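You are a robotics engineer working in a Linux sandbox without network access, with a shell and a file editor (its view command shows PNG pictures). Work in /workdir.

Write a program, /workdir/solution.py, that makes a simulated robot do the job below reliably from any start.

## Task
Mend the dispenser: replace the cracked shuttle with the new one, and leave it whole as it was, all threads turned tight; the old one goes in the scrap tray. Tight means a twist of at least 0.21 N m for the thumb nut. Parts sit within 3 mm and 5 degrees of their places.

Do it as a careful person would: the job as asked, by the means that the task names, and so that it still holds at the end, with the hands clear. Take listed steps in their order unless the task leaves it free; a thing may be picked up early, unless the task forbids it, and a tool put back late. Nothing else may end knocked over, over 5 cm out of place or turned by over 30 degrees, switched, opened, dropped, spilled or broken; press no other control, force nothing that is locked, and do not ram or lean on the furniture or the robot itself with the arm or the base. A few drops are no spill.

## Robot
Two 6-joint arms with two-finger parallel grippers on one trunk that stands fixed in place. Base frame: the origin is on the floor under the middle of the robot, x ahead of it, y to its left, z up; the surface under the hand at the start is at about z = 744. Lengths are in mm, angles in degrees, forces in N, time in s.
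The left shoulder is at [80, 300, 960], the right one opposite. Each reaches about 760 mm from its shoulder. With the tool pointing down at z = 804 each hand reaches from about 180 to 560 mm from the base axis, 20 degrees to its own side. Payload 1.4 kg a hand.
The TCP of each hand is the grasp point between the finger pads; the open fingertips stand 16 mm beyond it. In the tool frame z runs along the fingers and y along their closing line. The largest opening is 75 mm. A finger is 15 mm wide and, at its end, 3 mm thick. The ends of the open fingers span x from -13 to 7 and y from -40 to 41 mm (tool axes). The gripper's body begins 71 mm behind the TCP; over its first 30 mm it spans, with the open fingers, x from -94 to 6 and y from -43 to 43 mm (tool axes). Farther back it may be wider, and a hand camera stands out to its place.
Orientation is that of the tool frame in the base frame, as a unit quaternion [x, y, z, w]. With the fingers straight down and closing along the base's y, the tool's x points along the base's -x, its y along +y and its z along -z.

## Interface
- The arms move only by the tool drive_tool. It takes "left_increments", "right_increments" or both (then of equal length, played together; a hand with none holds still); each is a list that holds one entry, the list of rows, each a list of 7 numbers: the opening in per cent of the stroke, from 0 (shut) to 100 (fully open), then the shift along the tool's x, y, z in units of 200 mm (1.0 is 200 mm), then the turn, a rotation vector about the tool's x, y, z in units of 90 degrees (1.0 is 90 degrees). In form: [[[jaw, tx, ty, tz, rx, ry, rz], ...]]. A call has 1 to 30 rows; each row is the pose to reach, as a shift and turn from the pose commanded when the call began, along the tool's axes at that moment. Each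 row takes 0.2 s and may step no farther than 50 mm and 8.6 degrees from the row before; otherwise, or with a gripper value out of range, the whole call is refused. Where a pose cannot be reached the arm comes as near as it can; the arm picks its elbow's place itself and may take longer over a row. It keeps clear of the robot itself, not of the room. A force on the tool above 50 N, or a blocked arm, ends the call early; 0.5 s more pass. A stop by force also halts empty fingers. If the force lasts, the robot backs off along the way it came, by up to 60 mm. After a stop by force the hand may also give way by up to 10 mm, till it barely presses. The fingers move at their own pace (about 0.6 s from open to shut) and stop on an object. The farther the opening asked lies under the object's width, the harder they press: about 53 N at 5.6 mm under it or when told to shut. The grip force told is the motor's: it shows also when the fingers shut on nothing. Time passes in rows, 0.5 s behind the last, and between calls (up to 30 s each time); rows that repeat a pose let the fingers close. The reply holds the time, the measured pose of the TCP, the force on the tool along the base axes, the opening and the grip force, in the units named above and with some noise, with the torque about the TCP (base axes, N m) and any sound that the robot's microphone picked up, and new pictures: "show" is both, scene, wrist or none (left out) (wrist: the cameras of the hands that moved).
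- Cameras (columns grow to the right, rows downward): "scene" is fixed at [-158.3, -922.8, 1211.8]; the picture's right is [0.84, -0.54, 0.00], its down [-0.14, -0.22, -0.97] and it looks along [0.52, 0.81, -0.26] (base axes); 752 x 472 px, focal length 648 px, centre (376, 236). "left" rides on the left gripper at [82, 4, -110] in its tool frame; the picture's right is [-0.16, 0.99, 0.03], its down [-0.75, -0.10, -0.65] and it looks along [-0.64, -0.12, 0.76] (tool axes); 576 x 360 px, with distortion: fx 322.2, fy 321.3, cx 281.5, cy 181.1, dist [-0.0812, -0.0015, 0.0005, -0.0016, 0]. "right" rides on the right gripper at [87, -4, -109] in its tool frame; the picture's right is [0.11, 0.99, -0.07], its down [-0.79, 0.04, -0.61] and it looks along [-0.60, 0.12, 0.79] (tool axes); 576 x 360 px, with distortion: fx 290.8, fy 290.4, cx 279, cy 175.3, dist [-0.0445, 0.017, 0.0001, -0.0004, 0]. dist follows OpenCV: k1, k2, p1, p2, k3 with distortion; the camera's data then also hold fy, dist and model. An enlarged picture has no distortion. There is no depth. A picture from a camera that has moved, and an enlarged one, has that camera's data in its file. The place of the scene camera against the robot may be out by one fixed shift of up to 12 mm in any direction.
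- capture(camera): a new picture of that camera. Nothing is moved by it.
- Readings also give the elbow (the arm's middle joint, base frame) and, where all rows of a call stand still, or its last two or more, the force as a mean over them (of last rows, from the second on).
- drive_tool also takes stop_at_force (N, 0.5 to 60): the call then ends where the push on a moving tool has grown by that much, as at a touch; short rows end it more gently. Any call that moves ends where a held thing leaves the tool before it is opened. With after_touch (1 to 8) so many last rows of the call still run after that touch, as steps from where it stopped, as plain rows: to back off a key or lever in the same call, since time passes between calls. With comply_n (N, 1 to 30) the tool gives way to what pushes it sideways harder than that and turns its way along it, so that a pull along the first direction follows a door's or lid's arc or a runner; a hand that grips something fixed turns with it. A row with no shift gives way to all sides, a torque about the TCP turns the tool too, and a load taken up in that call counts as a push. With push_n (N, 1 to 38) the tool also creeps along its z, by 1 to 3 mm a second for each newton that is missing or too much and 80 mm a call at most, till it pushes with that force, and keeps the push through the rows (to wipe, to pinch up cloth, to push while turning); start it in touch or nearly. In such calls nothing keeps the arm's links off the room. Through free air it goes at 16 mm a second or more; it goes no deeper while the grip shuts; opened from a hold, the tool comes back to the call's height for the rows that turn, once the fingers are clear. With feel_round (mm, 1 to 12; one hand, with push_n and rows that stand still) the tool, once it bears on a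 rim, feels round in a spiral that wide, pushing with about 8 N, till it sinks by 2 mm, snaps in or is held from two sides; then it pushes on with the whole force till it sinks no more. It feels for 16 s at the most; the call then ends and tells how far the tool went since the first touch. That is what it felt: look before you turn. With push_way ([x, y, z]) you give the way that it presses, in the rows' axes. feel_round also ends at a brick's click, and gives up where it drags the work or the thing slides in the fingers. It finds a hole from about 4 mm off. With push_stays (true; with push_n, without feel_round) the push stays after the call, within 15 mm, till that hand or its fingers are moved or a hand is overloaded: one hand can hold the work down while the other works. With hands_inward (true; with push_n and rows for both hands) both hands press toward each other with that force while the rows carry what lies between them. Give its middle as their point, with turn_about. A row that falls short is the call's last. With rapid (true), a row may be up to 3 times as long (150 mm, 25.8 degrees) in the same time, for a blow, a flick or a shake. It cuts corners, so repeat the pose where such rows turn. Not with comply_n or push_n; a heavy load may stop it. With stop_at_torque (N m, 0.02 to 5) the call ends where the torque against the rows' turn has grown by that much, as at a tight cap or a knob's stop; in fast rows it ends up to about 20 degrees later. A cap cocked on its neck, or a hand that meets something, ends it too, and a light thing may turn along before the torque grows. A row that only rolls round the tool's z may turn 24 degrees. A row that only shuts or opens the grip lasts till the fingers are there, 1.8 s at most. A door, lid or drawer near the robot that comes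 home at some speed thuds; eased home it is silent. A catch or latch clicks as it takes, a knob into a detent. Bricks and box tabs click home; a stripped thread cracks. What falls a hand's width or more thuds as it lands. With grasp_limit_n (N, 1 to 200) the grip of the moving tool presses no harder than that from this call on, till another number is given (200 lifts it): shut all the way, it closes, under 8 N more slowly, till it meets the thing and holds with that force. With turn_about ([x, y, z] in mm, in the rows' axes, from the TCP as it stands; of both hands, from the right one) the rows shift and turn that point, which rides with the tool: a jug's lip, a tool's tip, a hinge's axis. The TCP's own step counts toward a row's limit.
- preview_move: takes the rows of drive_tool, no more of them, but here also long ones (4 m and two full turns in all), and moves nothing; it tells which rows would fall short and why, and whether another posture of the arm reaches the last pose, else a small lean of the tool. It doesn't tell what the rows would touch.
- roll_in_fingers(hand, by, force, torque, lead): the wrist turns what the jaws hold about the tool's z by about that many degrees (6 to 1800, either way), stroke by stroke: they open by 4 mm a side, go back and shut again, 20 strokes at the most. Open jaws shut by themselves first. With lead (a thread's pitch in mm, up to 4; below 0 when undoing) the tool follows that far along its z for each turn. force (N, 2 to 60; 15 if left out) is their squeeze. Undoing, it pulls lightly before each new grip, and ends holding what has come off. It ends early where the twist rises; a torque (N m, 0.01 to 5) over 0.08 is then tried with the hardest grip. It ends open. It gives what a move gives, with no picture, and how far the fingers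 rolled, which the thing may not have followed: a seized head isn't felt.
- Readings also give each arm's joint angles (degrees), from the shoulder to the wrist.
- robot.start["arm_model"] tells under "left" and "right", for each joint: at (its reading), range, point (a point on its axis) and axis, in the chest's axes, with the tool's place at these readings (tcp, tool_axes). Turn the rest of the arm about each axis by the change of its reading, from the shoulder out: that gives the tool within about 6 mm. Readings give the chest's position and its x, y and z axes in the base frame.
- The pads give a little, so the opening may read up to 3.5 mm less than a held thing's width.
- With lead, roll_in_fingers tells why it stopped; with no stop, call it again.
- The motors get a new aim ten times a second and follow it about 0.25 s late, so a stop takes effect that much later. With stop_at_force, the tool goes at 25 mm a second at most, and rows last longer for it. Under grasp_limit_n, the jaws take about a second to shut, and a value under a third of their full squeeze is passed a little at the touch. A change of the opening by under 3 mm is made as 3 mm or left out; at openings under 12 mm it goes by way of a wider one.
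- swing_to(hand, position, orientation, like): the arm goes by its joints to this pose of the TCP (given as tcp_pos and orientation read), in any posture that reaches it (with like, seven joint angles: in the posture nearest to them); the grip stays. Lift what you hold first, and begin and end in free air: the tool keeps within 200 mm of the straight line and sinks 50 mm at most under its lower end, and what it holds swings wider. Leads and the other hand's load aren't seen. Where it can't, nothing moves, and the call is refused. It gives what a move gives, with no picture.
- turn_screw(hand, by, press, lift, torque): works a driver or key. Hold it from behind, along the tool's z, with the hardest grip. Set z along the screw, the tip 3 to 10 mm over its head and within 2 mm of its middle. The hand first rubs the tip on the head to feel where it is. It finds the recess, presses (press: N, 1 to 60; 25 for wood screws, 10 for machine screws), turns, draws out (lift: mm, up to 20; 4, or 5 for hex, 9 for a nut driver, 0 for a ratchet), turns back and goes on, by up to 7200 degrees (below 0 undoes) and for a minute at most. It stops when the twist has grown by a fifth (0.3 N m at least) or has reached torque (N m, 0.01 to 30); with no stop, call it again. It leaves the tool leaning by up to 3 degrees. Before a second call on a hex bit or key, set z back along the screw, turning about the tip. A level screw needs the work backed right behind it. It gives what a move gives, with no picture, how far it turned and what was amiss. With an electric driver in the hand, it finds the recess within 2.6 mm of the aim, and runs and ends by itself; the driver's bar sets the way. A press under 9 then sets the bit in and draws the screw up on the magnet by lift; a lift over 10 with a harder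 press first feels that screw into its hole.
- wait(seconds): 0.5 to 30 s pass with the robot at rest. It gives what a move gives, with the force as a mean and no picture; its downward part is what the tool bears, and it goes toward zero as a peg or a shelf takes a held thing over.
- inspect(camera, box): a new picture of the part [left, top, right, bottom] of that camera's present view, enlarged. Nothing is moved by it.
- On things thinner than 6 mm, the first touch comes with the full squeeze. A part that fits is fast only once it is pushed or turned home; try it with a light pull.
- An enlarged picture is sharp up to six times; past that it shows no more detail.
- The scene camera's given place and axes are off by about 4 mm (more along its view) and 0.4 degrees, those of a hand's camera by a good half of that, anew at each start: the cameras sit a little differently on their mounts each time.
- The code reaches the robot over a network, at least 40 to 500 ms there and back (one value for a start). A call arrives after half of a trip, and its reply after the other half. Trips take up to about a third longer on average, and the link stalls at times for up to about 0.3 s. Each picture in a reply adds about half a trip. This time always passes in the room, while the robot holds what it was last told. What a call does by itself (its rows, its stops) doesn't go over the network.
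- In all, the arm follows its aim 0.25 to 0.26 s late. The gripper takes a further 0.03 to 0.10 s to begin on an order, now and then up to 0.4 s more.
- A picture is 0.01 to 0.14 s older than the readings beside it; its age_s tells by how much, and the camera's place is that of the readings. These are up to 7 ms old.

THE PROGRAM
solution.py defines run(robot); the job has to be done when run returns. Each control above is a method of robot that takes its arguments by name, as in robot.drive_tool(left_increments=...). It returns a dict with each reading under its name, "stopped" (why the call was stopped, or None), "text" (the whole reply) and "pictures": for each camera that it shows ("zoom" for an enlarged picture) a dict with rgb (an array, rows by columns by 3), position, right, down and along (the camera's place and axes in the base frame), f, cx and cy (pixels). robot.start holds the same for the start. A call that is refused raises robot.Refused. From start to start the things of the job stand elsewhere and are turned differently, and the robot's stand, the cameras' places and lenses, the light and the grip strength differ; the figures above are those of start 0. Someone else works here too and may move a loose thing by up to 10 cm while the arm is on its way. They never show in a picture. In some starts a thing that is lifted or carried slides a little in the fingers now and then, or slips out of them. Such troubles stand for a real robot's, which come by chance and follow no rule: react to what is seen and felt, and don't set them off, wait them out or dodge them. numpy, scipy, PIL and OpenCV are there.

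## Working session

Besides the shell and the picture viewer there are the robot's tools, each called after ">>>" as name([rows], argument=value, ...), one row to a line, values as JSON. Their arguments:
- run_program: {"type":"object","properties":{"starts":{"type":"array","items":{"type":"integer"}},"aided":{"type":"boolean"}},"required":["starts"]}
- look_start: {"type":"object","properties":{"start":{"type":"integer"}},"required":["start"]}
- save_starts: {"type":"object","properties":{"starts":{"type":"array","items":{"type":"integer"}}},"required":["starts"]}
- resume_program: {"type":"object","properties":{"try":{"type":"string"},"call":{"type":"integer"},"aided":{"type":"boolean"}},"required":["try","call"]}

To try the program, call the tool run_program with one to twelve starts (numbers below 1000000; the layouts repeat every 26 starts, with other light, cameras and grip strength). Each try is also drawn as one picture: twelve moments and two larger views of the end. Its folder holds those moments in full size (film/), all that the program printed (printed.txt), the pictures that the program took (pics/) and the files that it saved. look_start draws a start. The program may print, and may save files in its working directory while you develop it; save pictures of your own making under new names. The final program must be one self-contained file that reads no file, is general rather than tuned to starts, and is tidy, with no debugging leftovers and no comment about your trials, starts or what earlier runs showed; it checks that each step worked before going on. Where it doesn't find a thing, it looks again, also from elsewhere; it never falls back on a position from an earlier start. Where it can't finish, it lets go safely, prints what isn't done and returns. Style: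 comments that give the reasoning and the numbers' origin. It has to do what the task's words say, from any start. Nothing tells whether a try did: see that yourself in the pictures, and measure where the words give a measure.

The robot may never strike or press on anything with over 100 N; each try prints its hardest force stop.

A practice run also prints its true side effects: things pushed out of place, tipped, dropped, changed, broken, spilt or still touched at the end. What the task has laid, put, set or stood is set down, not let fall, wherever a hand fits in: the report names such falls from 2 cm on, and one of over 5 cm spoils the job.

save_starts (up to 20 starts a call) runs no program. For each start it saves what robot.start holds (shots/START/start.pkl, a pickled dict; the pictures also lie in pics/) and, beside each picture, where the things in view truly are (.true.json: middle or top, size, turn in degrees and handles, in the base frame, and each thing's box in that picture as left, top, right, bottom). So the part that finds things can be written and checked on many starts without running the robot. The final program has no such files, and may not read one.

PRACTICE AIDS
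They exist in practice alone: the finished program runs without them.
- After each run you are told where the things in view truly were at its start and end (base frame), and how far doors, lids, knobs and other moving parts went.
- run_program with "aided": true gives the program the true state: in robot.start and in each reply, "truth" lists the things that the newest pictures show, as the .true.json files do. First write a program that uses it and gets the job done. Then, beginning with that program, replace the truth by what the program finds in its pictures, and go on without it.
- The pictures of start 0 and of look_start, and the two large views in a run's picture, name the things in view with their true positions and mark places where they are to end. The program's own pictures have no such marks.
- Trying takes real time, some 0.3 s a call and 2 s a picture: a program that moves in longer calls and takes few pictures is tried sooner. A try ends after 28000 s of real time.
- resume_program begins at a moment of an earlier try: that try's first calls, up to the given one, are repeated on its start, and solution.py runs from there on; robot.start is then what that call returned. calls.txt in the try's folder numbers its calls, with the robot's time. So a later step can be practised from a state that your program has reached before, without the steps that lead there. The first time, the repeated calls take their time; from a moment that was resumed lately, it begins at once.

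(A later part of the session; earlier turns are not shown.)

```bash
cd /workdir && cat lib/h_handling.py lib/i_nuts.py
```

```text
# ---------------------------------------------------------------------------
# Taking things, and setting them down
# ---------------------------------------------------------------------------

# Things travel this far over the table: clear of the tray's rim, and not far to fall if they slip.
HOVER = 44 * UP
# The doubt in the pose of a shuttle that can only have slid along its channel.
IN_CHANNEL = (0.5, 4, 0.3, 0.3, 0.01, 0.3)


def nut_grasp(heading, tilt):
    """The pads' middle on the nut's axis, their tips 3 mm over what it sits on."""
    return hand_at(about(2, heading) @ [-3.5, 0, 3], heading, tilt)


def bar_grasps():
    """Ways to hold a shuttle by its sides, each with its merit: the nearer its middle, the better."""
    return [(1.5 - abs(y) / 50, hand_at((0, y - 5 * way, 5), 90 * way, tilt))
            for y, tilt, way in itertools.product((0, -25, 25), (12, 26, 37, 47), (1, -1))]


def cross_grasps(size):
    """Ways to hold a shuttle by the two faces of its knob, for when it lies across the arm."""
    return [(0.6, hand_at((-5 * way, KNOB * size, 18 * size), 90 - 90 * way, tilt))
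            for tilt, way in itertools.product((12, 26, 42, 52), (1, -1))]


def from_the_front(grasp):
    """Whether the hand comes at the knob from in front, as it does at the dispenser. The knob then hides the rest."""
    return bool(grasp[1, 2] > 0.5 and grasp[1, 3] < -40)


def closing_axis(grasp):
    """Along which of a thing's axes the fingers close."""
    return np.argmax(np.abs(grasp[:3, 1]))


class Handling(Scene):
    def see(self, arm, thing):
        """Look at a thing that lies under the open hand, and bring its place up to date."""
        if thing in (self.base, self.hopper):
            self.look(arm)
            return
        if thing.carrier is None:
            views = [self.picture(arm)]
            doubt = (8, 8, 4, 1, 1, 0.01 if thing in self.nuts else 6)
        else:
            views = self.look(arm)
            doubt = (5, 5, 0.2, 0.5, 0.5, 0.01) if thing in self.nuts else IN_CHANNEL
        # From the hover a loose thing is sought afresh, as someone may have moved it.
        near = thing.carrier is not None or arm.way_out is not None
        if not (near and self.refine(views, thing, doubt) or self.note(thing, views)
                or self.refine(views, thing, doubt, least=MATCH + 0.18)):
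            thing.lose()
            raise Trouble(f"the {thing.name} isn't where it was")

    def take(self, arm, thing, grasp, spare, way_out=HOVER):
        """Grip a thing. grasp is the tool's pose in its frame; the fingers open by `spare` more than its width."""
        planned = thing.where()
        if thing in (self.old, self.new):
            thing.width = self.size * (SHUTTLE_WIDTH, KNOB_WIDTH, BAR_HEIGHT)[closing_axis(grasp)]

        def goal():
            self.see(arm, thing)
            T = thing.where()
            T = pose(planned[:3, :3], T[:3, 3]) if thing in self.nuts else T
            if (np.linalg.norm(offset(planned, T).reshape(2, 3), axis=1) > [18, 12]).any():
                if thing.carrier is None and thing is not self.base:
                    thing.lose()
                raise Trouble(f"the {thing.name} lies otherwise than it seemed")
            return T @ grasp

        self.go(arm, shift(*way_out) @ planned @ grasp, min(thing.width + spare, STROKE))
        arm.descend(shift(z=3) @ goal(), way_out)
        aim = goal()
        arm.glide(aim, tremor=0.7)
        miss = inv(aim) @ arm.where()
        arm.grip(0)
        if not arm.holds(thing.width):
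            raise Trouble(f"the fingers shut to {arm.width():.0f} mm, which isn't the {thing.name}")
        # The pads centre what they hold and square it up.
        thing.carrier, thing.local = arm, inv(grasp @ pose(about(1, rotvec(miss)[1]), miss[:3, 3] * [1, 0, 1]))

    def feel_load(self, thing):
        if not thing.carrier.holds(thing.width):
            raise Trouble(f"the {thing.name} has slipped out of the fingers")

    def see_load(self, views, thing):
        """Find how a thing lies in the fingers. Between flat pads it can only slide and pitch."""
        self.feel_load(thing)
        doubts = ((1, 3, 3, 6, 0.7, 0.01 if thing in self.nuts else 0.7), (3, 1, 3, 3, 6, 0.7), (3, 3, 1, 0.7, 0.7, 6))
        pads = apply(thing.carrier.where(), PADS)
        return self.refine(views, thing, doubts[closing_axis(inv(thing.local))], pads)

    def set_down(self, thing, spot, spare, way_out=HOVER, early=10.):
        """Lower a held thing from over a spot until it rests, and let go. It may come to rest so many mm early."""
        arm = thing.carrier
        goal = spot @ inv(thing.local)
        self.feel_load(thing)
        if thing not in self.nuts:
            arm.settle(shift(*0.8 * way_out) @ goal, 2.5)
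        arm.way_out = way_out
        # In short stages, since a hand that is held up creeps forward and drags along what it rests on.
        for height in np.arange(-4, (arm.where() - goal)[2, 3] - 5, 10)[::-1]:
            if arm.glide(shift(z=height) @ goal, 5, tremor=0.6)[2] < -5:
                break
        self.feel_load(thing)
        log('RESTS', (arm.where() - goal)[2, 3])  #DBG
        if (arm.where() - goal)[2, 3] > early:
            raise Trouble(f"the {thing.name} meets something on its way down")
        T = thing.where()
        arm.release(thing.width + spare)
        thing.put(upright((*T[:2, 3], apply(spot, thing.body.starts)[:, 2].min()), bearing(T[:3, 0])))
        arm.leave()

    def ease(self, room, T):
        """The merit of coming down round a shuttle; less if the hand gets near what stands at the back."""
        opening = SHUTTLE_WIDTH * self.size + 26
        merit = room.merit([T, shift(*HOVER) @ T], opening)
        if merit > 0.3:
            points, radii = room.arm.balls(room.arm.angles_for(T), opening)
            merit = min(merit, max(0.3, (on_map(self.back_room, points) - radii).min() / 30))
        return merit

    def free_spots(self, thing):
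        """Poses in which a thing could lie on bare table, each with its merit."""
        room, dice = self.room(self.arms[0], thing), np.random.default_rng(0)
        for cell in dice.permutation(MAP[(self.table_room > 40) & (MAP[..., 0] < 650) & (abs(MAP[..., 1]) < 400)]):
            spot = upright((*cell, self.table), dice.uniform(0, 360))
            dots = apply(spot, thing.body.dots)
            merit = min(on_map(self.table_room, dots).min() / 35, room.gaps(dots).min() / 30)
            if merit > 0.6:
                yield merit, spot

    def lay_aside(self, thing, tip=0.):
        """Lay a held thing on the table, tipped toward upright if asked. How it then lies has to be seen afresh."""
        arm, grasp, roll = thing.carrier, inv(thing.local), roll_of(thing.where())
        self.stand_by(self.other(arm))
        room, lie = self.room(arm, thing), lying(thing.body, roll - math.copysign(tip, roll))
        options = [(min(merit, self.ease(room, spot @ lie @ grasp), 1) - norm((spot - thing.where())[:3, 3]) / 1000, spot)
                   for merit, spot in itertools.islice(self.free_spots(thing), 1000)]
        merit, spot = max(options, key=lambda option: option[0], default=(0, None))
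        if merit <= 0:
            raise Trouble(f"there is no place to lay the {thing.name}")
        goal = spot @ lie @ grasp
        self.go(arm, shift(*HOVER) @ goal)
        spare, way_out = (12, -goal[:3, :3] @ HOVER) if tip else (26, HOVER)
        self.set_down(thing, spot @ lie, spare, way_out, math.inf)
        thing.lose()

    def plan(self, thing, holds, use):
        """The best hold to begin with, and where to lay the thing for another hold (None if that one will do).

        Holds are (merit, arm, grasp); use(arm, grasp) is their merit for what comes next. Merits are
        multiplied like chances, and each laying down costs a fifth.
        """
        def chances(merits):
            return np.sqrt(np.clip(merits, 0, 1.2) / 1.2)

        rooms = {arm: self.room(arm, thing, alone=True) for arm in self.arms}
        if thing.carrier in self.arms:
            first, holds = np.r_[1, np.zeros(len(holds))], [(1.5, thing.carrier, inv(thing.local))] + holds
        else:
            first = chances([min(merit, self.ease(rooms[arm], thing.where() @ grasp)) for merit, arm, grasp in holds])
        worth, spots = chances([use(arm, grasp) for _, arm, grasp in holds]), [None] * len(holds)
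        if (first * worth).max() <= 0.7 * worth.max():
            free = list(itertools.islice(self.free_spots(thing), 300))
            table = chances([[min(free_merit, merit, self.ease(rooms[arm], spot @ grasp)) for merit, arm, grasp in holds]
                             for free_merit, spot in free]).reshape(-1, len(holds))
            for _, (row, (_, spot)) in itertools.product(range(3), zip(table, free)):
                through = row * (row * worth).max() * (0.8 - norm((spot - thing.where())[:3, 3]) / 4000)
                for better in np.flatnonzero(through > worth):
                    worth[better], spots[better] = through[better], spot
        best = np.argmax(first * worth)
        if first[best] * worth[best] < 0.1:
            raise Trouble(f"no arm can take the {thing.name} as it is needed")
        log('PLAN', (first * worth).max(), holds[best][1].side, 'tilt', 180 - lean(holds[best][2]), holds[best][2][:3, 3], None if spots[best] is None else (spots[best][:3, 3], bearing(spots[best][:3, 0])))  #DBG
        return *holds[best][1:], spots[best]

    def bring(self, shuttle, use, more_grasps=()):
        """Get a shuttle into a hand so that it can be used, and return that arm."""
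        for _ in range(8):
            if not shuttle.known():
                self.seek(shuttle)
            roll = roll_of(shuttle.where())
            grasps = bar_grasps() if roll else [*more_grasps, *bar_grasps(), *cross_grasps(self.size)]
            holds = [(merit, arm, spun(shuttle.body, -roll) @ grasp) for arm in self.arms for merit, grasp in grasps]
            arm, grasp, spot = self.plan(shuttle, holds, (lambda *_: 1.5) if roll else use)
            self.stand_by(self.other(arm))
            if shuttle.carrier is not arm:
                self.take(arm, shuttle, grasp, 26)
                arm.leave()
                if not from_the_front(grasp):
                    self.see_load([self.picture(arm)], shuttle)
            if roll:
                self.lay_aside(shuttle, 52)  # it topples onto its next face from 40 degrees on
            elif spot is None:
                return arm
            else:
                self.go(arm, shift(*HOVER) @ spot @ inv(shuttle.local))
                self.set_down(shuttle, spot, 26, HOVER, math.inf)
        raise Trouble(f"the {shuttle.name} doesn't come to lie as it is needed")
# ---------------------------------------------------------------------------
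# The thumb nuts
# ---------------------------------------------------------------------------

PITCH = 1.  # of a 6 mm thread
# Twists (N m) for stops, which go by what lies beyond the joints' friction. A free nut stays under SNUG.
# TIGHT is half as much again as the task asks, and about what the pads can hold on the nut's rim.
SNUG, ASKED, TIGHT = 0.1, 0.21, 0.33
# A single reading of the twist includes the joints' friction, up to 0.2 N m on a free nut.
STIFF = 0.35
# A nut that is off waits on the top plate, between its rod and the knob: this part of the way to the rod.
BERTH = 0.53


class NutHand:
    """A hand at a nut on its rod. It is tilted, since the arm can't point straight down this far out and
    this high, and so it turns the nut by swinging round it, stroke by stroke."""

    def __init__(self, scene, nut, rod):
        self.scene, self.nut, self.rod = scene, nut, rod
        seat, options = scene.at(rod, 0, NUT_SEAT)[:3, 3], []
        for arm, tilt in itertools.product(scene.arms, (25, 33, 41)):
            room = scene.room(arm, *scene.things, alone=True)
            headings = bearing(seat - arm.linkage.root) + np.arange(-80, 81, 5)
            free = [room.merit([shift(*seat + z * UP) @ nut_grasp(h, tilt) for z in (0, 40)], 42) > 0.5 for h in headings]
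            for good, run in itertools.groupby(zip(free, headings), key=lambda entry: entry[0]):
                run = [heading for _, heading in run]
                options.append((good * (run[-1] - run[0]) - 1.5 * tilt, arm, tilt, run[0], run[-1]))
        _, self.arm, self.tilt, self.low, self.high = max(options, key=lambda option: option[0])
        if max(option[0] for option in options) < -20:
            raise Trouble("neither arm can turn the nut where it is")
        self.middle, self.opening = (self.low + self.high) / 2, nut.width + 17
        self.press = 4.
        log('NUTHAND', self.arm.side, self.tilt, self.low, self.high)  #DBG
        if nut.carrier is not scene.other(self.arm):
            scene.stand_by(scene.other(self.arm))

    @property
    def rise(self):
        """How far the nut stands over its seat."""
        return self.nut.local[2, 3] - NUT_SEAT * self.scene.size

    @rise.setter
    def rise(self, height):
        self.nut.put(self.scene.at(self.rod, 0, NUT_SEAT) @ shift(z=height), self.scene.base)

    def heading(self):
        return self.middle + wrap(bearing(self.arm.where()[:3, 1]) - 90 - self.middle)

    def at(self, heading, higher=0.):
        return shift(*self.nut.where()[:3, 3] + higher * UP) @ nut_grasp(heading, self.tilt)

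    def arc(self, start, end, pace, press=0.):
        count = max(1, math.ceil(abs(end - start) / pace))
        return [self.arm.pressing(self.at(h), -press * UP) for h in np.linspace(start, end, count + 1)[1:]]

    def measure(self, closely=False):
        """See where the hand is, and how high the nut stands."""
        views = self.scene.look(self.arm, *[apply(self.nut.where(), 5 * UP), 70] * closely)
        if not self.scene.refine(views, self.nut, (0.2, 0.2, 3, 0.5, 0.5, 0.01)):
            raise Trouble("the thumb nut isn't seen on its rod")
        self.rise = self.rise
        log('RISE', self.rise)  #DBG

    def approach(self, heading):
        self.scene.go(self.arm, self.at(heading, 30), self.opening)
        self.measure()
        self.arm.descend(self.at(heading, 1), 32 * UP)
        if self.arm.angles()[2] < 50:  # with the elbow this straight, the hand's error changes even on so short a way
            self.scene.look(self.arm)
            self.arm.glide(self.at(heading), tremor=0.7)

    def stroke(self, start, end, press=0., pace=20.):
        """Open, swing to the start, shut and turn the nut to the end."""
        now = self.heading()
        back, turn = self.arc(now, start, 20), self.arc(start, end, pace, press)
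        loosen = self.arc(now, now, 1) * 2 if self.arm.opening == 0 else []
        openings = [0, self.opening][:len(loosen)] + [self.opening] * (len(back) + 1) + [0] * (len(turn) + 1)
        self.arm.play(loosen + back + back[-1:] * 2 + turn, openings)
        self.feel()
        self.rise += PITCH * (end - start) / 360
        log('  twist', self.twist())  #DBG

    def feel(self):
        if not self.arm.holds(self.nut.width):
            raise Trouble("the fingers have missed the thumb nut")

    def twist(self):
        return self.arm.twist(self.nut.where()[:3, 3])

    def let_go(self):
        self.arm.release(self.opening)
        self.arm.leave()

    def stood_firm(self, before):
        """Whether the dispenser has kept its pose. It stands free, so if not, it is pressed down harder from now on."""
        self.measure()
        turned = abs(offset(before, self.scene.base.where())[5]) > 3
        self.press += 8 * turned
        if self.press > 20:
            raise Trouble("the dispenser turns along with the thumb nut")
        return not turned

    def break_loose(self):
        """The first turn is short, in case the dispenser turns along."""
        while True:
            before = self.scene.base.where()
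            self.stroke(self.middle - 8, self.middle, self.press, 2)
            self.arm.play(self.arc(self.heading(), self.heading(), 1))
            if self.stood_firm(before):
                return

    def unscrew(self):
        """Ends with the nut in the hand, over its rod."""
        self.approach(self.middle - 8)
        self.break_loose()
        aside = self.handy(self.scene.at(BERTH * self.rod, 0, NUT_SEAT)[:3, 3])
        turned = measured = 0.
        while turned < 12 * 360:
            self.stroke(self.low, self.high)
            turned += self.high - self.low
            if turned - measured > 600:
                self.measure()
                measured = turned
            # Five to seven turns of thread hold it.
            if (self.rise > 4.4 or turned > 6 * 360) and self.lift_off(aside, turned > 7.5 * 360):
                return
        raise Trouble("the thumb nut doesn't come off")

    def lift_off(self, heading, surely):
        """Try the nut with a light pull: on its thread it gives under 2 mm. A harder one would walk the dispenser."""
        def pull(higher, force):
            self.arm.play([self.arm.pressing(self.at(heading, higher), force * UP)] * 2)
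            log('PULL', self.rise, self.arm.where()[2, 3] - height)  #DBG
            return self.arm.where()[2, 3] - height

        self.stroke(heading, heading)
        grasp, height = inv(self.arm.where()) @ self.nut.where(), self.arm.where()[2, 3]
        if (pull(4, 3) < 2.8 and not surely) or pull(14, 0.5) < 6:
            return False
        self.nut.put(upright((self.arm.where() @ grasp)[:3, 3], self.heading() - 90), self.arm)
        return True

    def handy(self, point):
        """The heading from which the fingers have most room around a nut at this point."""
        room, headings = self.scene.room(self.arm, self.nut), np.arange(self.low + 5, self.high - 4, 5)
        merits = [room.merit([shift(*point + z * UP) @ nut_grasp(h, self.tilt) for z in (8, 30)], self.nut.width + 12)
                  - abs(h - self.middle) / 500 for h in headings]
        return headings[np.argmax(merits)]

    def carry(self, x):
        """Bring the held nut over a place on the top plate. It passes close over the rod, so a slip is no great fall.

        Returns the hand's heading.
        """
        scene, arm = self.scene, self.arm
        heading = np.clip(self.heading(), self.low + 5, self.high - 5)
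        here, there = self.nut.where()[:3, 3], scene.at(x, 0, ROD_TOP)[:3, 3] + 4 * UP
        goal = self.upright_at(there, heading) @ inv(self.nut.local)
        if norm(there - here) > 60:
            scene.go(arm, shift(z=15) @ goal)
        elif here[2] < there[2] - 1:
            arm.settle(shift(*(here - there)[:2]) @ goal, 2)
        arm.way_out = 20 * UP
        arm.settle(goal, 2)
        return heading

    def park(self):
        scene = self.scene
        scene.see_load(scene.look(self.arm), self.nut)
        heading = self.carry(BERTH * self.rod)
        scene.set_down(self.nut, self.upright_at(scene.at(BERTH * self.rod, 0, NUT_SEAT)[:3, 3], heading), 11, 28 * UP)
        self.nut.put(self.nut.where(), scene.top)
        scene.see(self.arm, self.nut)

    def upright_at(self, point, heading):
        """The held nut's pose when it stands at a point, with the hand at a heading."""
        return upright(point, heading + math.copysign(90, self.nut.local[1, 0]))

    def fetch(self):
        scene, nut = self.scene, self.nut
        if not nut.known():
            scene.seek(nut)
            scene.stand_by(scene.other(self.arm))
        room, point = scene.room(self.arm, nut), nut.where()[:3, 3]
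        if point[2] > scene.at(z=NUT_SEAT - 10)[2, 3]:
            grasp = nut_grasp(self.handy(point), self.tilt)
        else:
            grasp = max((nut_grasp(heading, tilt) for tilt in (25, 12, 37, 47) for heading in range(0, 360, 10)),
                        key=lambda g: room.merit([shift(*point + z * UP) @ g for z in (4, 30)], nut.width + 13))
        nut.put(upright(point, bearing(grasp[:3, 1])), nut.carrier)  # it is round, so it counts as held along its x
        scene.take(self.arm, nut, inv(nut.where()) @ shift(*point) @ grasp, 13, 28 * UP)

    def set_on_rod(self):
        """The nut drops 6 mm onto the rod if it comes down within a millimetre of it; else it stays on top."""
        scene, arm = self.scene, self.arm
        heading = self.carry(self.rod)

        def over(height, aside=0 * UP):
            top = scene.at(self.rod, 0, ROD_TOP)[:3, 3]
            return self.upright_at(top + aside + height * UP, heading) @ inv(self.nut.local)

        for attempt in range(12):
            # The first tries go to the place seen, the later ones round it in a widening spiral.
            aside = 0.6 * math.sqrt(max(attempt - 1, 0)) * about(2, 137 * attempt)[:, 0]
            if attempt % 3 == 0:
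                if not scene.see_load(scene.look(arm, scene.at(self.rod, 0, ROD_TOP + 3)[:3, 3], 65), self.nut):
                    raise Trouble("the thumb nut lies askew in the fingers")
            arm.settle(over(3, aside), 1.)
            miss = arm.glide(over(-4, aside), 2.5, -UP, tremor=0.6)
            scene.feel_load(self.nut)
            log('PECK', attempt, miss)  #DBG
            if miss[2] > -1.5:
                self.rise = (ROD_TOP - NUT_SEAT) * scene.size - 6
                arm.way_out = 30 * UP
                return
            arm.move(over(6))
        raise Trouble("the thumb nut doesn't go onto its rod")

    def screw(self, way):
        """Screw the nut down by so many mm. Returns whether it ran freely."""
        angle = 360 * way / PITCH
        count = math.ceil(angle / (self.high - self.low))
        for _ in range(count):
            self.stroke(self.middle + angle / count / 2, self.middle - angle / count / 2, 1.5)
            if self.twist() > STIFF:
                return False
        return True

    def run_down(self):
        """Screw the nut down to just over the plate. Alone it can't be tightened: it would only tip the plate.

        Its height is seen to 0.7 mm, so it is left that far up.
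        """
        for _ in range(6):
            if self.rise < 2.6:
                self.screw(self.rise - 0.7)
                return
            if not self.screw(min(self.rise - 1.6, 2)):
                self.stroke(self.low, self.high)  # it has begun crooked
            self.measure(bool(self.rise < 2.6))
        raise Trouble(f"the thumb nut stays {self.rise:.1f} mm over the plate")

    def wring(self, twist, angle, pace):
        """Turn the nut on until the twist is reached. Returns how far it went; infinity if the angle wasn't enough."""
        start = min(self.high, self.middle + angle / 2)
        self.approach(start)
        before = self.scene.base.where()
        self.stroke(start, start, self.press)
        turn, start = self.arc(start, 2 * self.middle - start, pace, self.press), self.heading()
        stopped = self.arm.play(turn, stop_at_torque=twist)
        self.feel()
        turned = start - self.heading() if stopped else math.inf
        log('WRING', stopped, start - self.heading(), twist)  #DBG
        self.let_go()
        if not stopped and twist > SNUG:
            self.stood_firm(before)
        return turned

    def slacken(self, angle):
        self.approach(self.middle - angle / 2)
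        self.stroke(self.middle - angle / 2, self.middle + angle / 2, self.press, 3)
        log('WRING', True, -angle, 0.1)  #DBG
        self.let_go()
```

```bash
cd /workdir && cat lib/d_arm.py; awk 'length>120 && !/#DBG/{print FILENAME": "FNR": "$0}' lib/[a-j]_*.py; grep -n "for group, grow" -B12 -A14 lib/c_vision.py
```

```text
# ---------------------------------------------------------------------------
# An arm with its hand and camera
# ---------------------------------------------------------------------------

STROKE = 75.
# A finger's outline as its own camera sees it (tool axes, y counted from the pad): up the outer
# edge, over the tip and down the pad's far edge.
FINGER = np.array([[6, 19.85, -42], [5.95, 7.45, -12.4], [5.85, 2.6, 15], [5, 0.15, 15.15],
                   [-5, 0, 14.8], [-17.15, 0, 1.3], [-34.6, 1.2, -17.9], [-53, 2.2, -39.9]])
# The same finger as convex blocks, each between two cross-sections (z, far x, thickness).
FINGER_SECTIONS = [(15.5, -5, 2.7), (-12.4, -30, 7.5), (-40, -54, 20), (-54, -97, 25), (-72, -97, 27)]
# A finger as balls (x, y from the pad, z, radius); likewise the gripper's body, its motor and the camera's stalk.
FINGER_BALLS = np.array([(x, r, z, r) for z, r, xs in [
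    (14, 1.5, (4.5, -3.5)), (8, 2, (4, -9)), (1, 2.5, (3.5, -5, -14.5)), (-12, 3.7, (2, -12, -26)),
    (-26, 6.5, (-1, -18, -35)), (-42, 10, (-4, -25, -46)), (-60, 12, (-6, -30, -52, -72))] for x in xs]
    + [(-91, 18, -58, 7)])
BODY_BALLS = np.array([(x, y, -86, 16) for x in (-9, -44, -79) for y in (-40, -13, 13, 40)]
                      + [(-44, 0, -125, 30), (-44, 0, -160, 32)] + [(x, 0, -128, 12) for x in (10, 35, 60)], float)
CAMERA_BALL = np.array([0., 0., -12., 18.])  # in the camera's own axes
# The corner of the fingertip that is lowest when the hand is tilted.
TIP = np.array([6., 0., 15.5])
PADS = np.array([0., 0., 8.])  # where they bear on what the fingertips hold
# Degrees that a joint yields for each N mm, from its lag against the torque reading (80 and 10 N m/rad).
SOFTNESS = np.degrees(1 / np.array([80e3, 80e3, 80e3, 10e3, 10e3, 10e3]))
# Friction holds a joint up to half a degree off its command. A tremor of twice that frees it.
TREMOR = np.array([0.9, 1., -1.4, 1., 1., 1.])
UP = np.array([0., 0., 1.])


def hand_at(point, heading, tilt):
    """The tool pose that has the fingertip's lowest corner at a point."""
    R = hand_axes(heading, tilt)
    return pose(R, np.asarray(point, float) - R @ TIP)


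class Arm:
    """Moves a hand to true poses: the readings are corrected by joint offsets and by the last look."""

    def __init__(self, link, side):
        self.link, self.side = link, side
        self.linkage = Linkage(link.start, side)
        self.offsets = np.zeros(6)    # true joint angles less read ones
        self.residue = np.zeros(6)    # what the last look showed beyond that
        self.trim = np.zeros(6)       # what is added to the joints' command against sag
        self.commanded = self.reading()
        self.opening = STROKE
        self.way_out = None           # the shift that brings the hand out from among things
        self.given_mount = inv(self.reading()) @ View(link.start["pictures"][side]).camera
        self.mount = self.given_mount

    def reading(self):
        state = self.link.state
        return pose(Rotation.from_quat(state[self.side + "_orientation"]).as_matrix(), state[self.side + "_tcp_pos"])

    def width(self):
        return self.link.state[self.side + "_gripper_width"]

    def angles(self):
        return self.linkage.angles(self.reading())

    def pose_at(self, q):
        return nudged(self.linkage.tool(q + self.offsets), self.residue)

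    def angles_for(self, T):
        return self.linkage.angles(nudged(T, -self.residue)) - self.offsets

    def where(self):
        """The true pose of the tool."""
        return self.pose_at(self.angles())

    def correct(self, true_pose):
        self.residue = offset(self.linkage.tool(self.angles() + self.offsets), true_pose)

    def slack(self, T):
        return self.linkage.slack(self.angles_for(T))

    def hand_blocks(self):
        """Convex blocks, in tool axes, that cover the fingers and the gripper's body."""
        half = self.width() / 2
        blocks = [np.array([[x, side * (half + y), z] for z, far, thick in pair for x in (6, far) for y in (0, thick)])
                  for side in (-1, 1) for pair in zip(FINGER_SECTIONS, FINGER_SECTIONS[1:])]
        wide = max(half + 27, 45)
        return blocks + [np.array(list(itertools.product((8, -94), (-wide, wide), (-68, -100))))]

    def balls(self, q, opening):
        """Middles and radii of balls that cover the arm in a posture, the fingers' first."""
        shoulder, elbow, wrist, hub, tool = self.linkage.frames(q + self.offsets)
        finger = FINGER_BALLS + [0, opening / 2, 0, 0]
        camera = np.r_[apply(self.mount, CAMERA_BALL[:3]), CAMERA_BALL[3]]
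        hand = np.vstack([finger, finger * [1, -1, 1, 1], BODY_BALLS, camera])
        steps = np.linspace(0.2, 1, 6)[:, None]
        links = np.vstack([a[:3, 3] + steps * (b - a)[:3, 3] for a, b in ((shoulder, elbow), (elbow, wrist))]
                          + [apply(hub, [[0, 0, 0], [-62, 0, 0]])])[2:]
        return np.vstack([apply(tool, hand[:, :3]), links]) + self.residue[:3], np.r_[hand[:, 3], [34] * len(links)]

    def play(self, postures, openings=None, **options):
        """Run through postures, one a row. Returns whether a stop that was asked for ended them."""
        openings = [self.opening] * len(postures) if openings is None else openings
        for first in range(0, len(postures), 30):
            poses = [self.linkage.tool(np.clip(q, *(self.linkage.limits + [1, -1]).T)) for q in postures[first:][:30]]
            steps = [inv(self.commanded) @ T for T in poses]
            rows = [np.r_[100 * opening / STROKE, step[:3, 3] / 200, rotvec(step) / 90].tolist()
                    for step, opening in zip(steps, openings[first:])]
            reply = self.link.call("drive_tool", **{self.side + "_increments": [rows]}, **(options or {"rapid": True}))
            self.commanded, self.opening = poses[-1], openings[first + len(rows) - 1]
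            if reply["stopped"] or "short by" in reply["text"]:
                self.relax()
                if options:
                    return True
                raise Trouble(f"the {self.side} arm stopped: {reply['stopped'] or 'it fell short'}")
        return False

    def relax(self):
        """Command the pose that is read. The arm stops pressing, and its command is known exactly again."""
        self.commanded = self.reading()
        with contextlib.suppress(Trouble):
            self.link.call("swing_to", hand=self.side, position=self.commanded[:3, 3].tolist(),
                           orientation=Rotation.from_matrix(self.commanded[:3, :3]).as_quat().tolist(),
                           like=list(self.link.state[self.side + "_joint angles"]))

    def levers(self, T, point):
        """How far a point that rides with the tool at T moves for a radian of each joint."""
        q, local = self.angles_for(T), apply(inv(T), point)
        return np.array([apply(self.pose_at(q + 0.01 * e), local) - point for e in np.eye(6)]) / math.radians(0.01)

    def pressing(self, T, force=None, point=None):
        """The command under which the soft joints come to rest at T while the tool presses with a force.

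        Merely commanding a pose beyond would press sideways too, since the wrist yields much more one way.
        """
        q = self.angles_for(T)
        if self.linkage.slack(q) < -3:
            raise Trouble(f"the {self.side} arm can't reach {T[:3, 3].round()}")
        if force is None:
            return q + self.trim
        return q + self.trim + SOFTNESS * (self.levers(T, T[:3, 3] if point is None else point) @ force)

    def line(self, q, step):
        """Postures along the tool's straight line from the present command, one for each row."""
        way = offset(self.commanded, self.linkage.tool(q))
        count = max(1, math.ceil(max(norm(way[:3]) / step, norm(way[3:]) / 10)))
        return [self.linkage.angles(nudged(self.commanded, way * k / count)) for k in range(1, count + 1)]

    def move(self, goal, step=15., force=None, point=None):
        """Move in a straight line. Returns the shift that is still missing."""
        self.play(self.line(self.pressing(goal, force, point), step))
        return (goal - self.where())[:3, 3]

    def glide(self, goal, step=8., force=None, point=None, tremor=0.9):
        """Like move(), with a tremor that fades at the end."""
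        postures = self.line(self.pressing(goal, force, point), step)
        fading = np.arange(tremor, 0.35 * min(tremor, 1), -0.15 * min(tremor, 1))[1:]
        sizes = np.r_[[tremor] * len(postures), fading, 0]
        postures += postures[-1:] * (len(fading) + 1)
        self.play([q + TREMOR * size * (-1) ** (len(sizes) - k) for k, (q, size) in enumerate(zip(postures, sizes))])
        log('  glide miss', offset(self.where(), goal))  #DBG
        return (goal - self.where())[:3, 3]

    def settle(self, goal, tolerance=1.5):
        """Glide to a pose in free air, and trim the command until the readings show it reached."""
        for tremor in (0.9, 0.9, 1.15, 1.3):
            if norm(self.glide(goal, 10., tremor=tremor)) < tolerance:
                return
            self.trim = np.clip(self.trim + 0.65 * (self.angles_for(goal) - self.angles()), -1.5, 1.5)
        if norm((goal - self.where())[:3, 3]) > tolerance + 4.5:
            raise Trouble(f"the {self.side} hand does not get to its aim")

    def descend(self, goal, way_out):
        """Come in among things, along the way that will lead out again."""
        lined_up = shift(*0.7 * way_out) @ goal
        if norm(self.move(lined_up)) > 4.5:
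            self.settle(lined_up, 2.5)
        self.way_out = way_out
        self.settle(goal, 2.5)

    def grip(self, opening):
        self.opening = opening
        self.play([self.linkage.angles(self.commanded)])

    def release(self, opening):
        """Stop pressing first, or the hand would jump as the fingers open."""
        with contextlib.suppress(Trouble):
            self.play([self.angles()] * 2, [self.opening, opening])
        if self.width() < opening - 5:
            self.grip(opening)

    def leave(self):
        if self.way_out is not None:
            way, self.way_out = self.way_out, None
            self.move(shift(*way) @ self.where())

    def holds(self, width):
        """Whether the fingers are shut on something this wide. The pads give by up to 3.5 mm."""
        return self.opening == 0 and width - 6 < self.width() < width + 2.5

    def twist(self, point):
        """Torque on the tool about the upright through a point (N m, anticlockwise from above)."""
        force, torque = (self.link.state[self.side + key] for key in ("_ft_force", "_ft_torque"))
        return torque[2] + np.cross(self.where()[:3, 3] - point, force)[2] / 1000

    def picture(self, around=None, span=None):
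        """A picture of the hand's camera; enlarged to a height of `span` mm around a point if given."""
        camera = self.where() @ self.mount
        if around is None:
            view = View(self.link.call("capture", camera=self.side)["pictures"][self.side])
        else:
            whole = View(self.link.start["pictures"][self.side])
            whole.camera = camera
            size = np.array([whole.width, whole.height])
            part = np.clip(span * whole.focal[1] / norm(around - camera[:3, 3]) / whole.height, 1 / 6, 0.95)
            corner = np.clip(whole.project(around) - size * part / 2, 0, size * (1 - part))
            box = [int(v) for v in np.r_[corner, corner + size * part]]
            view = View(self.link.call("inspect", camera=self.side, box=box)["pictures"]["zoom"])
        view.camera = camera
        for block in self.hand_blocks():
            view.paint(view.clear, apply(self.where(), block), 0)
        view.clear = cv2.erode(view.clear, np.ones((5, 5)))
        return view

    def learn_mount(self, shots):
        """Find where the camera truly sits on the hand, from the outline of the black fingers.

        shots: [(view, opening)]. The camera's given place is good to about 2 mm, its axes to 0.2 degrees.
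        """
        counts = (18, 12, 3, 4, 8, 10, 10)
        edge = np.repeat(np.arange(7), counts)
        spans = np.diff(FINGER, axis=0)[edge]
        points = FINGER[edge] + np.concatenate([(np.arange(n) + 0.5) / n for n in counts])[:, None] * spans
        spans /= np.linalg.norm(spans, axis=1)[:, None]
        mirror, error, share = np.array([1, -1, 1]), np.zeros(3), 0.
        for reach in (16, 12, 9, 6, 4, 3, 2, 2):
            rates, misses = [], []
            for view, opening in shots:
                placed, view.camera = view.camera, shift(*error) @ self.given_mount
                both = points + [0, opening / 2, 0]
                both = np.vstack([both, both * mirror])
                pixels, normals = view.across(both, np.vstack([spans, -spans * mirror]))
                steps, colours = view.profiles(pixels, normals, reach)
                grey = (colours.mean(2) / 16) ** 2
                # The finger's edge is the steepest rise out of the dark, going outward.
                rise = grey[:, 2:] - grey[:, :-2]
                place, height = peaks(steps[1:-1], rise * (cv2.erode(grey, np.ones((1, 9)))[:, 1:-1] < 85), 1)
                found = (height[:, 0] > 6) & (pixels > 3).all(1) & (pixels < [view.width - 4, view.height - 4]).all(1)
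                rates.append(np.stack([((view.project(both - 0.1 * e) - pixels) * normals).sum(1)
                                       for e in np.eye(3)], 1)[found] * 10)
                misses.append(place[found, 0])
                view.camera = placed
            J, miss = np.vstack(rates), np.concatenate(misses)
            weight = 3 / reach ** 2 / (1 + (miss / (0.3 * reach)) ** 2) ** 2
            error += np.linalg.solve(J.T @ (J * weight[:, None]) + np.eye(3) / 4, J.T @ (weight * miss) - error / 4)
            share = (np.abs(miss) < 0.7).sum() / (2 * len(points) * len(shots))
        log('mount', self.side, error, share)  #DBG
        self.mount = shift(*error) @ self.given_mount
        return share > 0.5


class Link:
    """The robot's controls, with the newest readings kept at hand."""

    def __init__(self, robot):
        self.robot, self.start, self.state = robot, robot.start, robot.start

    def call(self, control, **arguments):
        try:
            reply = getattr(self.robot, control)(**arguments)
        except self.robot.Refused as refusal:
            raise Trouble(f"{control} was refused: {refusal}") from refusal
        record(control, arguments, reply)  #DBG
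        if "left_tcp_pos" in reply:
            self.state = reply
        return reply
lib/e_room.py: 76:             bad += np.minimum(excess / 150, 1) + np.clip(1 - on_map(scene.table_room, middles) / (40 + excess / 3), 0, 1.5)
lib/f_find.py: 89:             best = upright(np.r_[MAP[0, 0] + CELL * np.array([x, y]), table], 90 - angle), CELL * np.array(halves), match
lib/h_handling.py: 140:         options = [(min(merit, self.ease(room, spot @ lie @ grasp), 1) - norm((spot - thing.where())[:3, 3]) / 1000, spot)
lib/h_handling.py: 168:             table = chances([[min(free_merit, merit, self.ease(rooms[arm], spot @ grasp)) for merit, arm, grasp in holds]
lib/i_nuts.py: 25:             free = [room.merit([shift(*seat + z * UP) @ nut_grasp(h, tilt) for z in (0, 40)], 42) > 0.5 for h in headings]
lib/j_job.py: 22:             options += [(self.course(grasp)[0], self.holder, self.end, self.tilt, grasp) for grasp in self.knob_grasps()]
lib/j_job.py: 39:         return hand_at(((74 - 0.7 * self.tilt) * size * self.end, 0, GUIDE_SEAT * size + 1), 90 + 90 * self.end, self.tilt)
lib/j_job.py: 51:         nose = apply(inv(self.scene.base.where()) @ self.shuttle.where(), self.scene.size * np.array([0, NOSE, NOSE_HEIGHT]))
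lib/j_job.py: 145:                 lag = self.puller.glide(self.station(depth, pitch, height) @ inv(shuttle.local), 6, push * way, tremor=0.7) @ way
lib/j_job.py: 243:         # The channel's end wall is the shuttle's place. The push against it stays under the 7 N that move the dispenser.
lib/j_job.py: 370:                 best = max(best, (min(merit, room.merit([spot @ grasp, shift(*HOVER) @ spot @ grasp], self.old.width + 12)), spot),
118-def doubled(normals):
119-    return np.c_[normals[:, 0] ** 2 - normals[:, 1] ** 2, 2 * normals[:, 0] * normals[:, 1]]
120-
121-
122-def outline(view, bodies, others=(), gap=3.):
123-    """Points, pixels and normals of the edges of placed bodies, [(body, pose)], that a view should show."""
124-    eye = view.camera[:3, 3]
125-    found = [(T, *body.edges(apply(inv(T), eye), gap / view.focal[0])) for body, T in bodies]
126-    points = np.vstack([apply(T, p) for T, p, _ in found])
127-    pixels, normals = view.across(points, np.vstack([d @ T[:3, :3].T for T, _, d in found]))
128-    keep = view.sees(pixels)
129-    # A body is shrunk a hair so as not to hide its own edges.
130:    for group, grow in ((bodies, -0.15), (others, -0.15)):
131-        for body, T in group:
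132-            keep[keep] = ~body.hides(apply(inv(T), eye), apply(inv(T), points[keep]), grow)
133-    return points[keep], pixels[keep], normals[keep]
134-
135-
136-def slide(view, bodies, others, reach):
137-    """Slide an outline over the picture; returns the shift in space at which it matches best, and how well."""
138-    points, pixels, normals = outline(view, bodies, others, 4.)
139-    if len(pixels) < 10:
140-        return np.eye(4), 0.
141-    field = np.pad(view.edges, ((reach, reach), (reach, reach), (0, 0)))
142-    side = 2 * reach + 1
143-    match = sum(field[v:v + side, u:u + side] @ d
144-                for (u, v), d in zip(np.round(pixels).astype(int), doubled(normals).astype(np.float32)))
```

```bash
cd /workdir && cp -r lib /tmp/lib_c12a && cat lib/e_room.py; sed -n 60,95p lib/f_find.py; sed -n 1,40p lib/b_shapes.py; grep -n "def hides" -A22 lib/b_shapes.py; grep -n "hides(" lib/*.py
```

```text
# ---------------------------------------------------------------------------
# Keeping clear of things
# ---------------------------------------------------------------------------

# The robot's beam, with the mast and the two shoulders on it, as the scene camera shows them.
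STAND = Body([Prism(rect(-140, 160, -440, 440), 795, 860), Prism(disc(40, -40), 860, 1600)]
             + [Prism(disc(52, 80, y), 860, 1020) for y in (-300, 300)])


class Room:
    """What an arm has to keep clear of: the things, the table, the stand, and the other arm unless it is alone."""

    def __init__(self, scene, arm, besides, alone):
        self.scene, self.arm, other = scene, arm, scene.other(arm)
        self.other = None if alone else other.balls(other.angles(), other.width())
        things = [t for t in scene.things if t.known() and t not in besides]
        self.load = np.vstack([np.zeros((0, 3))] + [apply(t.local, t.body.dots) for t in things if t.carrier is arm])
        placed = [(STAND, np.eye(4))] + [t.placed() for t in things if t.carrier is not arm]
        blocks = [(inv(T), block) for body, T in placed for block in body.blocks()]
        self.into = np.array([T for T, _ in blocks])
        low, high = (np.array([end(block, 0) for _, block in blocks]) for end in (np.min, np.max))
        # A round block is a line with a radius, any other is a box.
        self.radius = np.array([(len(block) == 64) * np.ptp(block[:, 0]) / 2 for _, block in blocks])[:, None]
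        self.middle, self.half = (high + low) / 2, (high - low) / 2 - self.radius * [1, 1, 0]

    def gaps(self, points, blocks=None):
        """Each point's distance from the nearest block, or from the nearest of the first so many."""
        local = points @ self.into[:, :3, :3].transpose(0, 2, 1) + (self.into[:, :3, 3] - self.middle)[:, None]
        out = np.abs(local) - self.half[:, None]
        flat = np.linalg.norm(np.maximum(out[..., :2], 0), axis=2) + np.minimum(out[..., :2].max(2), 0) - self.radius
        inside = np.minimum(np.maximum(flat, out[..., 2]), 0)
        return (np.hypot(np.maximum(flat, 0), np.maximum(out[..., 2], 0)) + inside)[:blocks].min(0)

    def clearances(self, q, opening, working=False):
        """The smallest gap around the arm and its load, and what the robot's own guard leaves to spare.

        At work, fingers and load may come close to things.
        """
        points, radii = self.arm.balls(q, opening)
        if len(self.load):
            points = np.vstack([apply(self.arm.pose_at(q), self.load), points])
            radii = np.r_[np.zeros(len(self.load)), radii]
        gaps, heights = self.gaps(points) - radii, points[:, 2] - radii - self.scene.table
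        if working:
            near = len(self.load) + 2 * len(FINGER_BALLS)
            gaps[:near] *= 2
            heights[:near] += 50
        if self.other:
            gaps = np.minimum(gaps, (cdist(points, self.other[0]) - self.other[1]).min(1) - radii)
        # The robot won't let a camera come near its beam, and it judges that by the readings alone.
        read = apply(self.arm.linkage.tool(q) @ self.arm.mount, [CAMERA_BALL[:3]])
        return np.array([min(gaps.min(), heights.min()), 2 * (self.gaps(read, 1)[0] - CAMERA_BALL[3] - 8)])

    def merit(self, poses, opening):
        """How well the arm can work at all these poses: 1 or more with ease, 0 or less not at all."""
        merit = 1.5
        for q in map(self.arm.angles_for, poses):
            merit = min(merit, self.arm.linkage.slack(q) / 10)
            if merit <= 0:
                break
            merit = min(merit, self.clearances(q, opening, True).min() / 20)
        return merit

    def risk(self, postures):
        """A rough chance that a way goes wrong although it is free.

        What slips out of the fingers tumbles if it falls far, and is lost if it falls past the table's edge.
        What stands at the back of the table has not been measured, so the hand had better stay in front of it.
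        """
        scene, tools = self.scene, np.array([self.arm.linkage.tool(q + self.arm.offsets) for q in postures])
        hand = np.minimum(*(on_map(scene.back_room, tools @ point) for point in ([0, 0, 0, 1], [-80, 0, -70, 1])))
        bad = 0.2 + 3 * np.clip(1 - hand / 50, 0, 1)
        if len(self.load):
            middles = tools @ np.r_[self.load.mean(0), 1]
            excess = np.maximum(middles[:, 2] - scene.table - 60, 0)
            bad += np.minimum(excess / 150, 1) + np.clip(1 - on_map(scene.table_room, middles) / (40 + excess / 3), 0, 1.5)
        return 1e-4 * bad[1:] @ np.linalg.norm(np.diff(tools[:, :3] * [60, 60, 60, 1], axis=0), axis=(1, 2))

    def path(self, goal, opening):
        """Postures, one a row, by which the joints get from their present command to the goal's."""
        linkage, dice = self.arm.linkage, np.random.default_rng(0)
        first, last = ends = [linkage.angles(self.arm.commanded), self.arm.pressing(goal)]
        tools = [linkage.tool(q)[:3, 3] for q in ends]
        at_ends = np.array([self.clearances(q, opening) - 2 for q in ends])

        def between(stops, step, turn):
            postures = []
            for a, b in zip(stops, stops[1:]):
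                poses = [linkage.tool(a + (b - a) * t) for t in np.linspace(0, 1, 5)]
                ways = np.array([offset(S, T) for S, T in zip(poses, poses[1:])]) / np.repeat([step, turn], 3)
                count = max(1, math.ceil(4 * np.linalg.norm(ways.reshape(-1, 3), axis=1).max()))
                postures += [a + (b - a) * k / count for k in range(1, count + 1)]
            return postures

        def detour(q, back, aside, up):
            moved = linkage.angles(shift(*about(2, q[0]) @ [-back, aside, up]) @ linkage.tool(q))
            return np.clip(moved, linkage.limits[:, 0] + [8, 8, 25, 8, 8, 8], linkage.limits[:, 1] - 8)

        def routes():
            """Straight; then up and back at either end; then the best so far, bent at random."""
            yield ends
            for up, down, back in sorted(itertools.product((0, 40, 90, 160), (0, 40, 90, 160), (15, 70)), key=sum):
                yield [first, detour(first, back, 0, up), detour(last, back, 0, down), last]
            for _ in range(400 if len(self.load) else 120):
                size, line = dice.uniform(0.1, 1), between(best or ends, 30., 12.)
                places = np.sort(dice.uniform(0, 1, 3)) if best else (0, dice.uniform(), 0.999)
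                way = dice.normal(0, 60 * size, 3) if best else dice.uniform([0, -40, 0], [80, 40, 160])
                yield [first] + [detour(line[int(t * len(line))] + size * dice.normal(0, [4, 2, 2, 10, 10, 10]), *way)
                                 for t in places] + [last]

        def tightness(q):
            """0 with all the room that is wanted, 1 or more with too little.

            The joints trail their command by up to some 15 mm, hence 25 mm; less will do only near a tight end.
            """
            far = cdist(tools, [linkage.tool(q)[:3, 3]])
            wanted, least = np.minimum((at_ends + far / 4).min(0), 25), np.minimum((at_ends + far / 10).min(0), 6) - 1
            return max(((wanted - self.clearances(q, opening)) / (wanted - least)).max(), 0)

        best, best_cost = None, math.inf
        for stops in routes():
            postures, worst = between(stops, 15., 6.), 0.
            risk = self.risk([first] + postures)
            for q in dice.permutation(postures):
                worst = max(worst, tightness(q))
                if worst >= 1 or risk + 0.3 * worst ** 2 >= best_cost:
                    break
            else:
                best, best_cost = stops, risk + 0.3 * worst ** 2
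                kept = worst, risk  #DBG
                if best_cost < 0.005 + 0.0004 * len(postures):  # little more than its length alone costs
                    break
        if best is None:
            raise Trouble(f"the {self.arm.side} arm has no free way")
        log('path', len(best), 1 - kept[0], at_ends.ravel(), 100 * kept[1], len(self.load))  #DBG
        return between(best, 30., 12.)


def find_tray(views, others, table):
    """The tray's rim is a thin bright rectangle of about 110 by 170 mm. Laid out on its level, all views agree on it.

    Returns its pose, its half width and half length, and how well its weakest sides match.
    """
    bright = seen = 0
    for view in views:
        shown = (view.clear > 0) & ~view.cover(others, 3) & ~view.coloured((0, 181, 0.55))
        known = cv2.erode(from_above(view, shown, table + TRAY_RIM), np.ones((5, 5)))
        grey = from_above(view, view.tone.mean(2), table + TRAY_RIM)
        bright += known * np.tanh((cv2.GaussianBlur(grey, (0, 0), 0.8) - cv2.GaussianBlur(grey, (0, 0), 1.6)) / 2)
        seen += known
    # A hidden stretch counts as a faint line.
    field, best, side = (bright + 0.15 * (seen < 1)) / np.maximum(seen, 1), (None, None, 0.), 640
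    for angle in range(0, 180, 2):
        warp = cv2.getRotationMatrix2D((MAP.shape[1] / 2, MAP.shape[0] / 2), angle, 1.)
        warp[:, 2] += (side - np.array(MAP.shape[1::-1])) / 2
        turned, pairs = cv2.warpAffine(field.astype(np.float32), warp, (side, side)), []
        for axis, run, halves in ((1, (1, 74), np.arange(23, 32)), (0, (46, 1), np.arange(36, 48))):
            # The 2 x 2 widening lets the sides lie an odd number of cells apart, too.
            lines = cv2.dilate(cv2.blur(turned, run), np.ones((2, 2)))
            pairs.append([cv2.min(np.roll(lines, half, axis), np.roll(lines, -half, axis)) for half in halves])
        long_sides, ends = (functools.reduce(cv2.max, pair) for pair in pairs)
        _, match, _, (column, row) = cv2.minMaxLoc((long_sides + ends + 2 * cv2.min(long_sides, ends)) / 4)
        if match > best[2]:
            y, x = cv2.invertAffineTransform(warp) @ [column - 0.5, row - 0.5, 1]
            halves = [least + np.argmax([p[row, column] for p in pair]) for pair, least in zip(pairs, (23, 36))]
            best = upright(np.r_[MAP[0, 0] + CELL * np.array([x, y]), table], 90 - angle), CELL * np.array(halves), match
    return best


def fit_tray(views, T, halves, others, known):
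    """Fit the tray's pose, and its three measures unless they are known. Each view may be off by a shift of its own.

# ---------------------------------------------------------------------------
# Shapes
# ---------------------------------------------------------------------------

def disc(radius, x=0., y=0.):
    a = np.linspace(0, 2 * np.pi, 32, endpoint=False)
    return np.c_[x + radius * np.cos(a), y + radius * np.sin(a)]


def rect(x0, x1, y0, y1, corner=0.):
    middles = [(x1 - corner, y1 - corner), (x0 + corner, y1 - corner),
               (x0 + corner, y0 + corner), (x1 - corner, y0 + corner)]
    if not corner:
        return np.array(middles, float)
    arcs = [np.radians(90 * k + np.linspace(0, 90, 4)) for k in range(4)]
    return np.vstack([m + corner * np.c_[np.cos(a), np.sin(a)] for m, a in zip(middles, arcs)])


class Prism:
    """An upright convex prism. A hole shows only its mouth and hides nothing."""

    def __init__(self, outline, low, high, hole=False, seam=True):
        self.low, self.high, self.hole, self.seam = low, high, hole, seam
        ahead = np.roll(outline, -1, 0)
        side = ahead - outline
        self.normal = np.c_[side[:, 1], -side[:, 0]] / np.linalg.norm(side, axis=1)[:, None]
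        self.reach = (self.normal * outline).sum(1)
        self.sharp = (self.normal * np.roll(self.normal, 1, 0)).sum(1) < 0.6
        one = np.ones(len(outline))
        self.planes = np.vstack([np.c_[self.normal, 0 * one], [0, 0, -1], [0, 0, 1]])
        self.levels = np.r_[self.reach, -low, high]
        # Edges in the order: lower rim, upper rim, uprights.
        self.starts = np.vstack([np.c_[outline, low * one], np.c_[outline, high * one], np.c_[outline, low * one]])
        self.ends = np.vstack([np.c_[ahead, low * one], np.c_[ahead, high * one], np.c_[outline, high * one]])
        self.middle = self.starts[:2 * len(one)].mean(0)
        self.radius = np.linalg.norm(self.starts - self.middle, axis=1).max()

    def shown(self, eye):
        """Which edges are creases or outlines as seen from the eye."""
        front = (self.normal @ eye[:2] > self.reach) & (not self.hole)
44:    def hides(self, eye, rays, grow):
45-        """Which of the lines from the eye to eye + ray pass through the prism."""
46-        to = self.middle - eye
47-        near = to @ to - (rays @ to) ** 2 / (rays * rays).sum(1) < (self.radius + 2 * abs(grow)) ** 2
48-        if near.any():
49-            rate = rays[near] @ self.planes.T
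50-            t = (self.levels + grow - self.planes @ eye) / np.where(rate == 0, 1e-9, rate)
51-            enter, leave = np.where(rate < 0, t, 0).max(1), np.where(rate >= 0, t, 1).min(1)
52-            near[near] = np.maximum(enter, 0) < np.minimum(leave, 1)
53-        return near
54-
55-
56-class Body:
57-    """A rigid thing made of prisms, at some multiple of their size."""
58-
59-    def __init__(self, prisms, size=1.):
60-        self.prisms, self.size = prisms, size
61-        self.starts = np.vstack([p.starts for p in prisms]) * size
62-        self.spans = np.vstack([p.ends for p in prisms]) * size - self.starts
63-
64-    def edges(self, eye, step):
65-        """Points and directions along the edges that face the eye, a visual angle `step` apart."""
66-        on = np.concatenate([p.shown(eye / self.size) for p in self.prisms])
--
76:    def hides(self, eye, points, grow):
77-        eye, hidden = eye / self.size, np.zeros(len(points), bool)
78-        rays = points / self.size - eye
79-        for prism in self.prisms:
80-            if not prism.hole:
81-                hidden |= prism.hides(eye, rays, grow)
82-        return hidden
83-
84-    def blocks(self):
85-        """The corners of each solid prism."""
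86-        return [p.starts[:2 * len(p.reach)] * self.size for p in self.prisms if not p.hole]
87-
88-    @functools.cached_property
89-    def dots(self):
90-        """Points on the edges, about 12 mm apart."""
91-        points = np.vstack([self.starts + t * self.spans for t in np.linspace(0, 1, 9)])
92-        return points[np.unique(np.round(points / 12), axis=0, return_index=True)[1]]
93-
94-
95-class Parts:
96-    """The dispenser's parts. The figures are the product's proportions, measured in enlarged pictures
97-    and stated for a plate length of 126 mm; `size` is this specimen's multiple of that.
98-
lib/b_shapes.py:44:    def hides(self, eye, rays, grow):
lib/b_shapes.py:76:    def hides(self, eye, points, grow):
lib/b_shapes.py:81:                hidden |= prism.hides(eye, rays, grow)
lib/c_vision.py:132:            keep[keep] = ~body.hides(apply(inv(T), eye), apply(inv(T), points[keep]), grow)
lib/f_find.py:42:            shown &= ~body.hides(apply(inv(P), view.camera[:3, 3]), apply(inv(P), dots), 0.)
```

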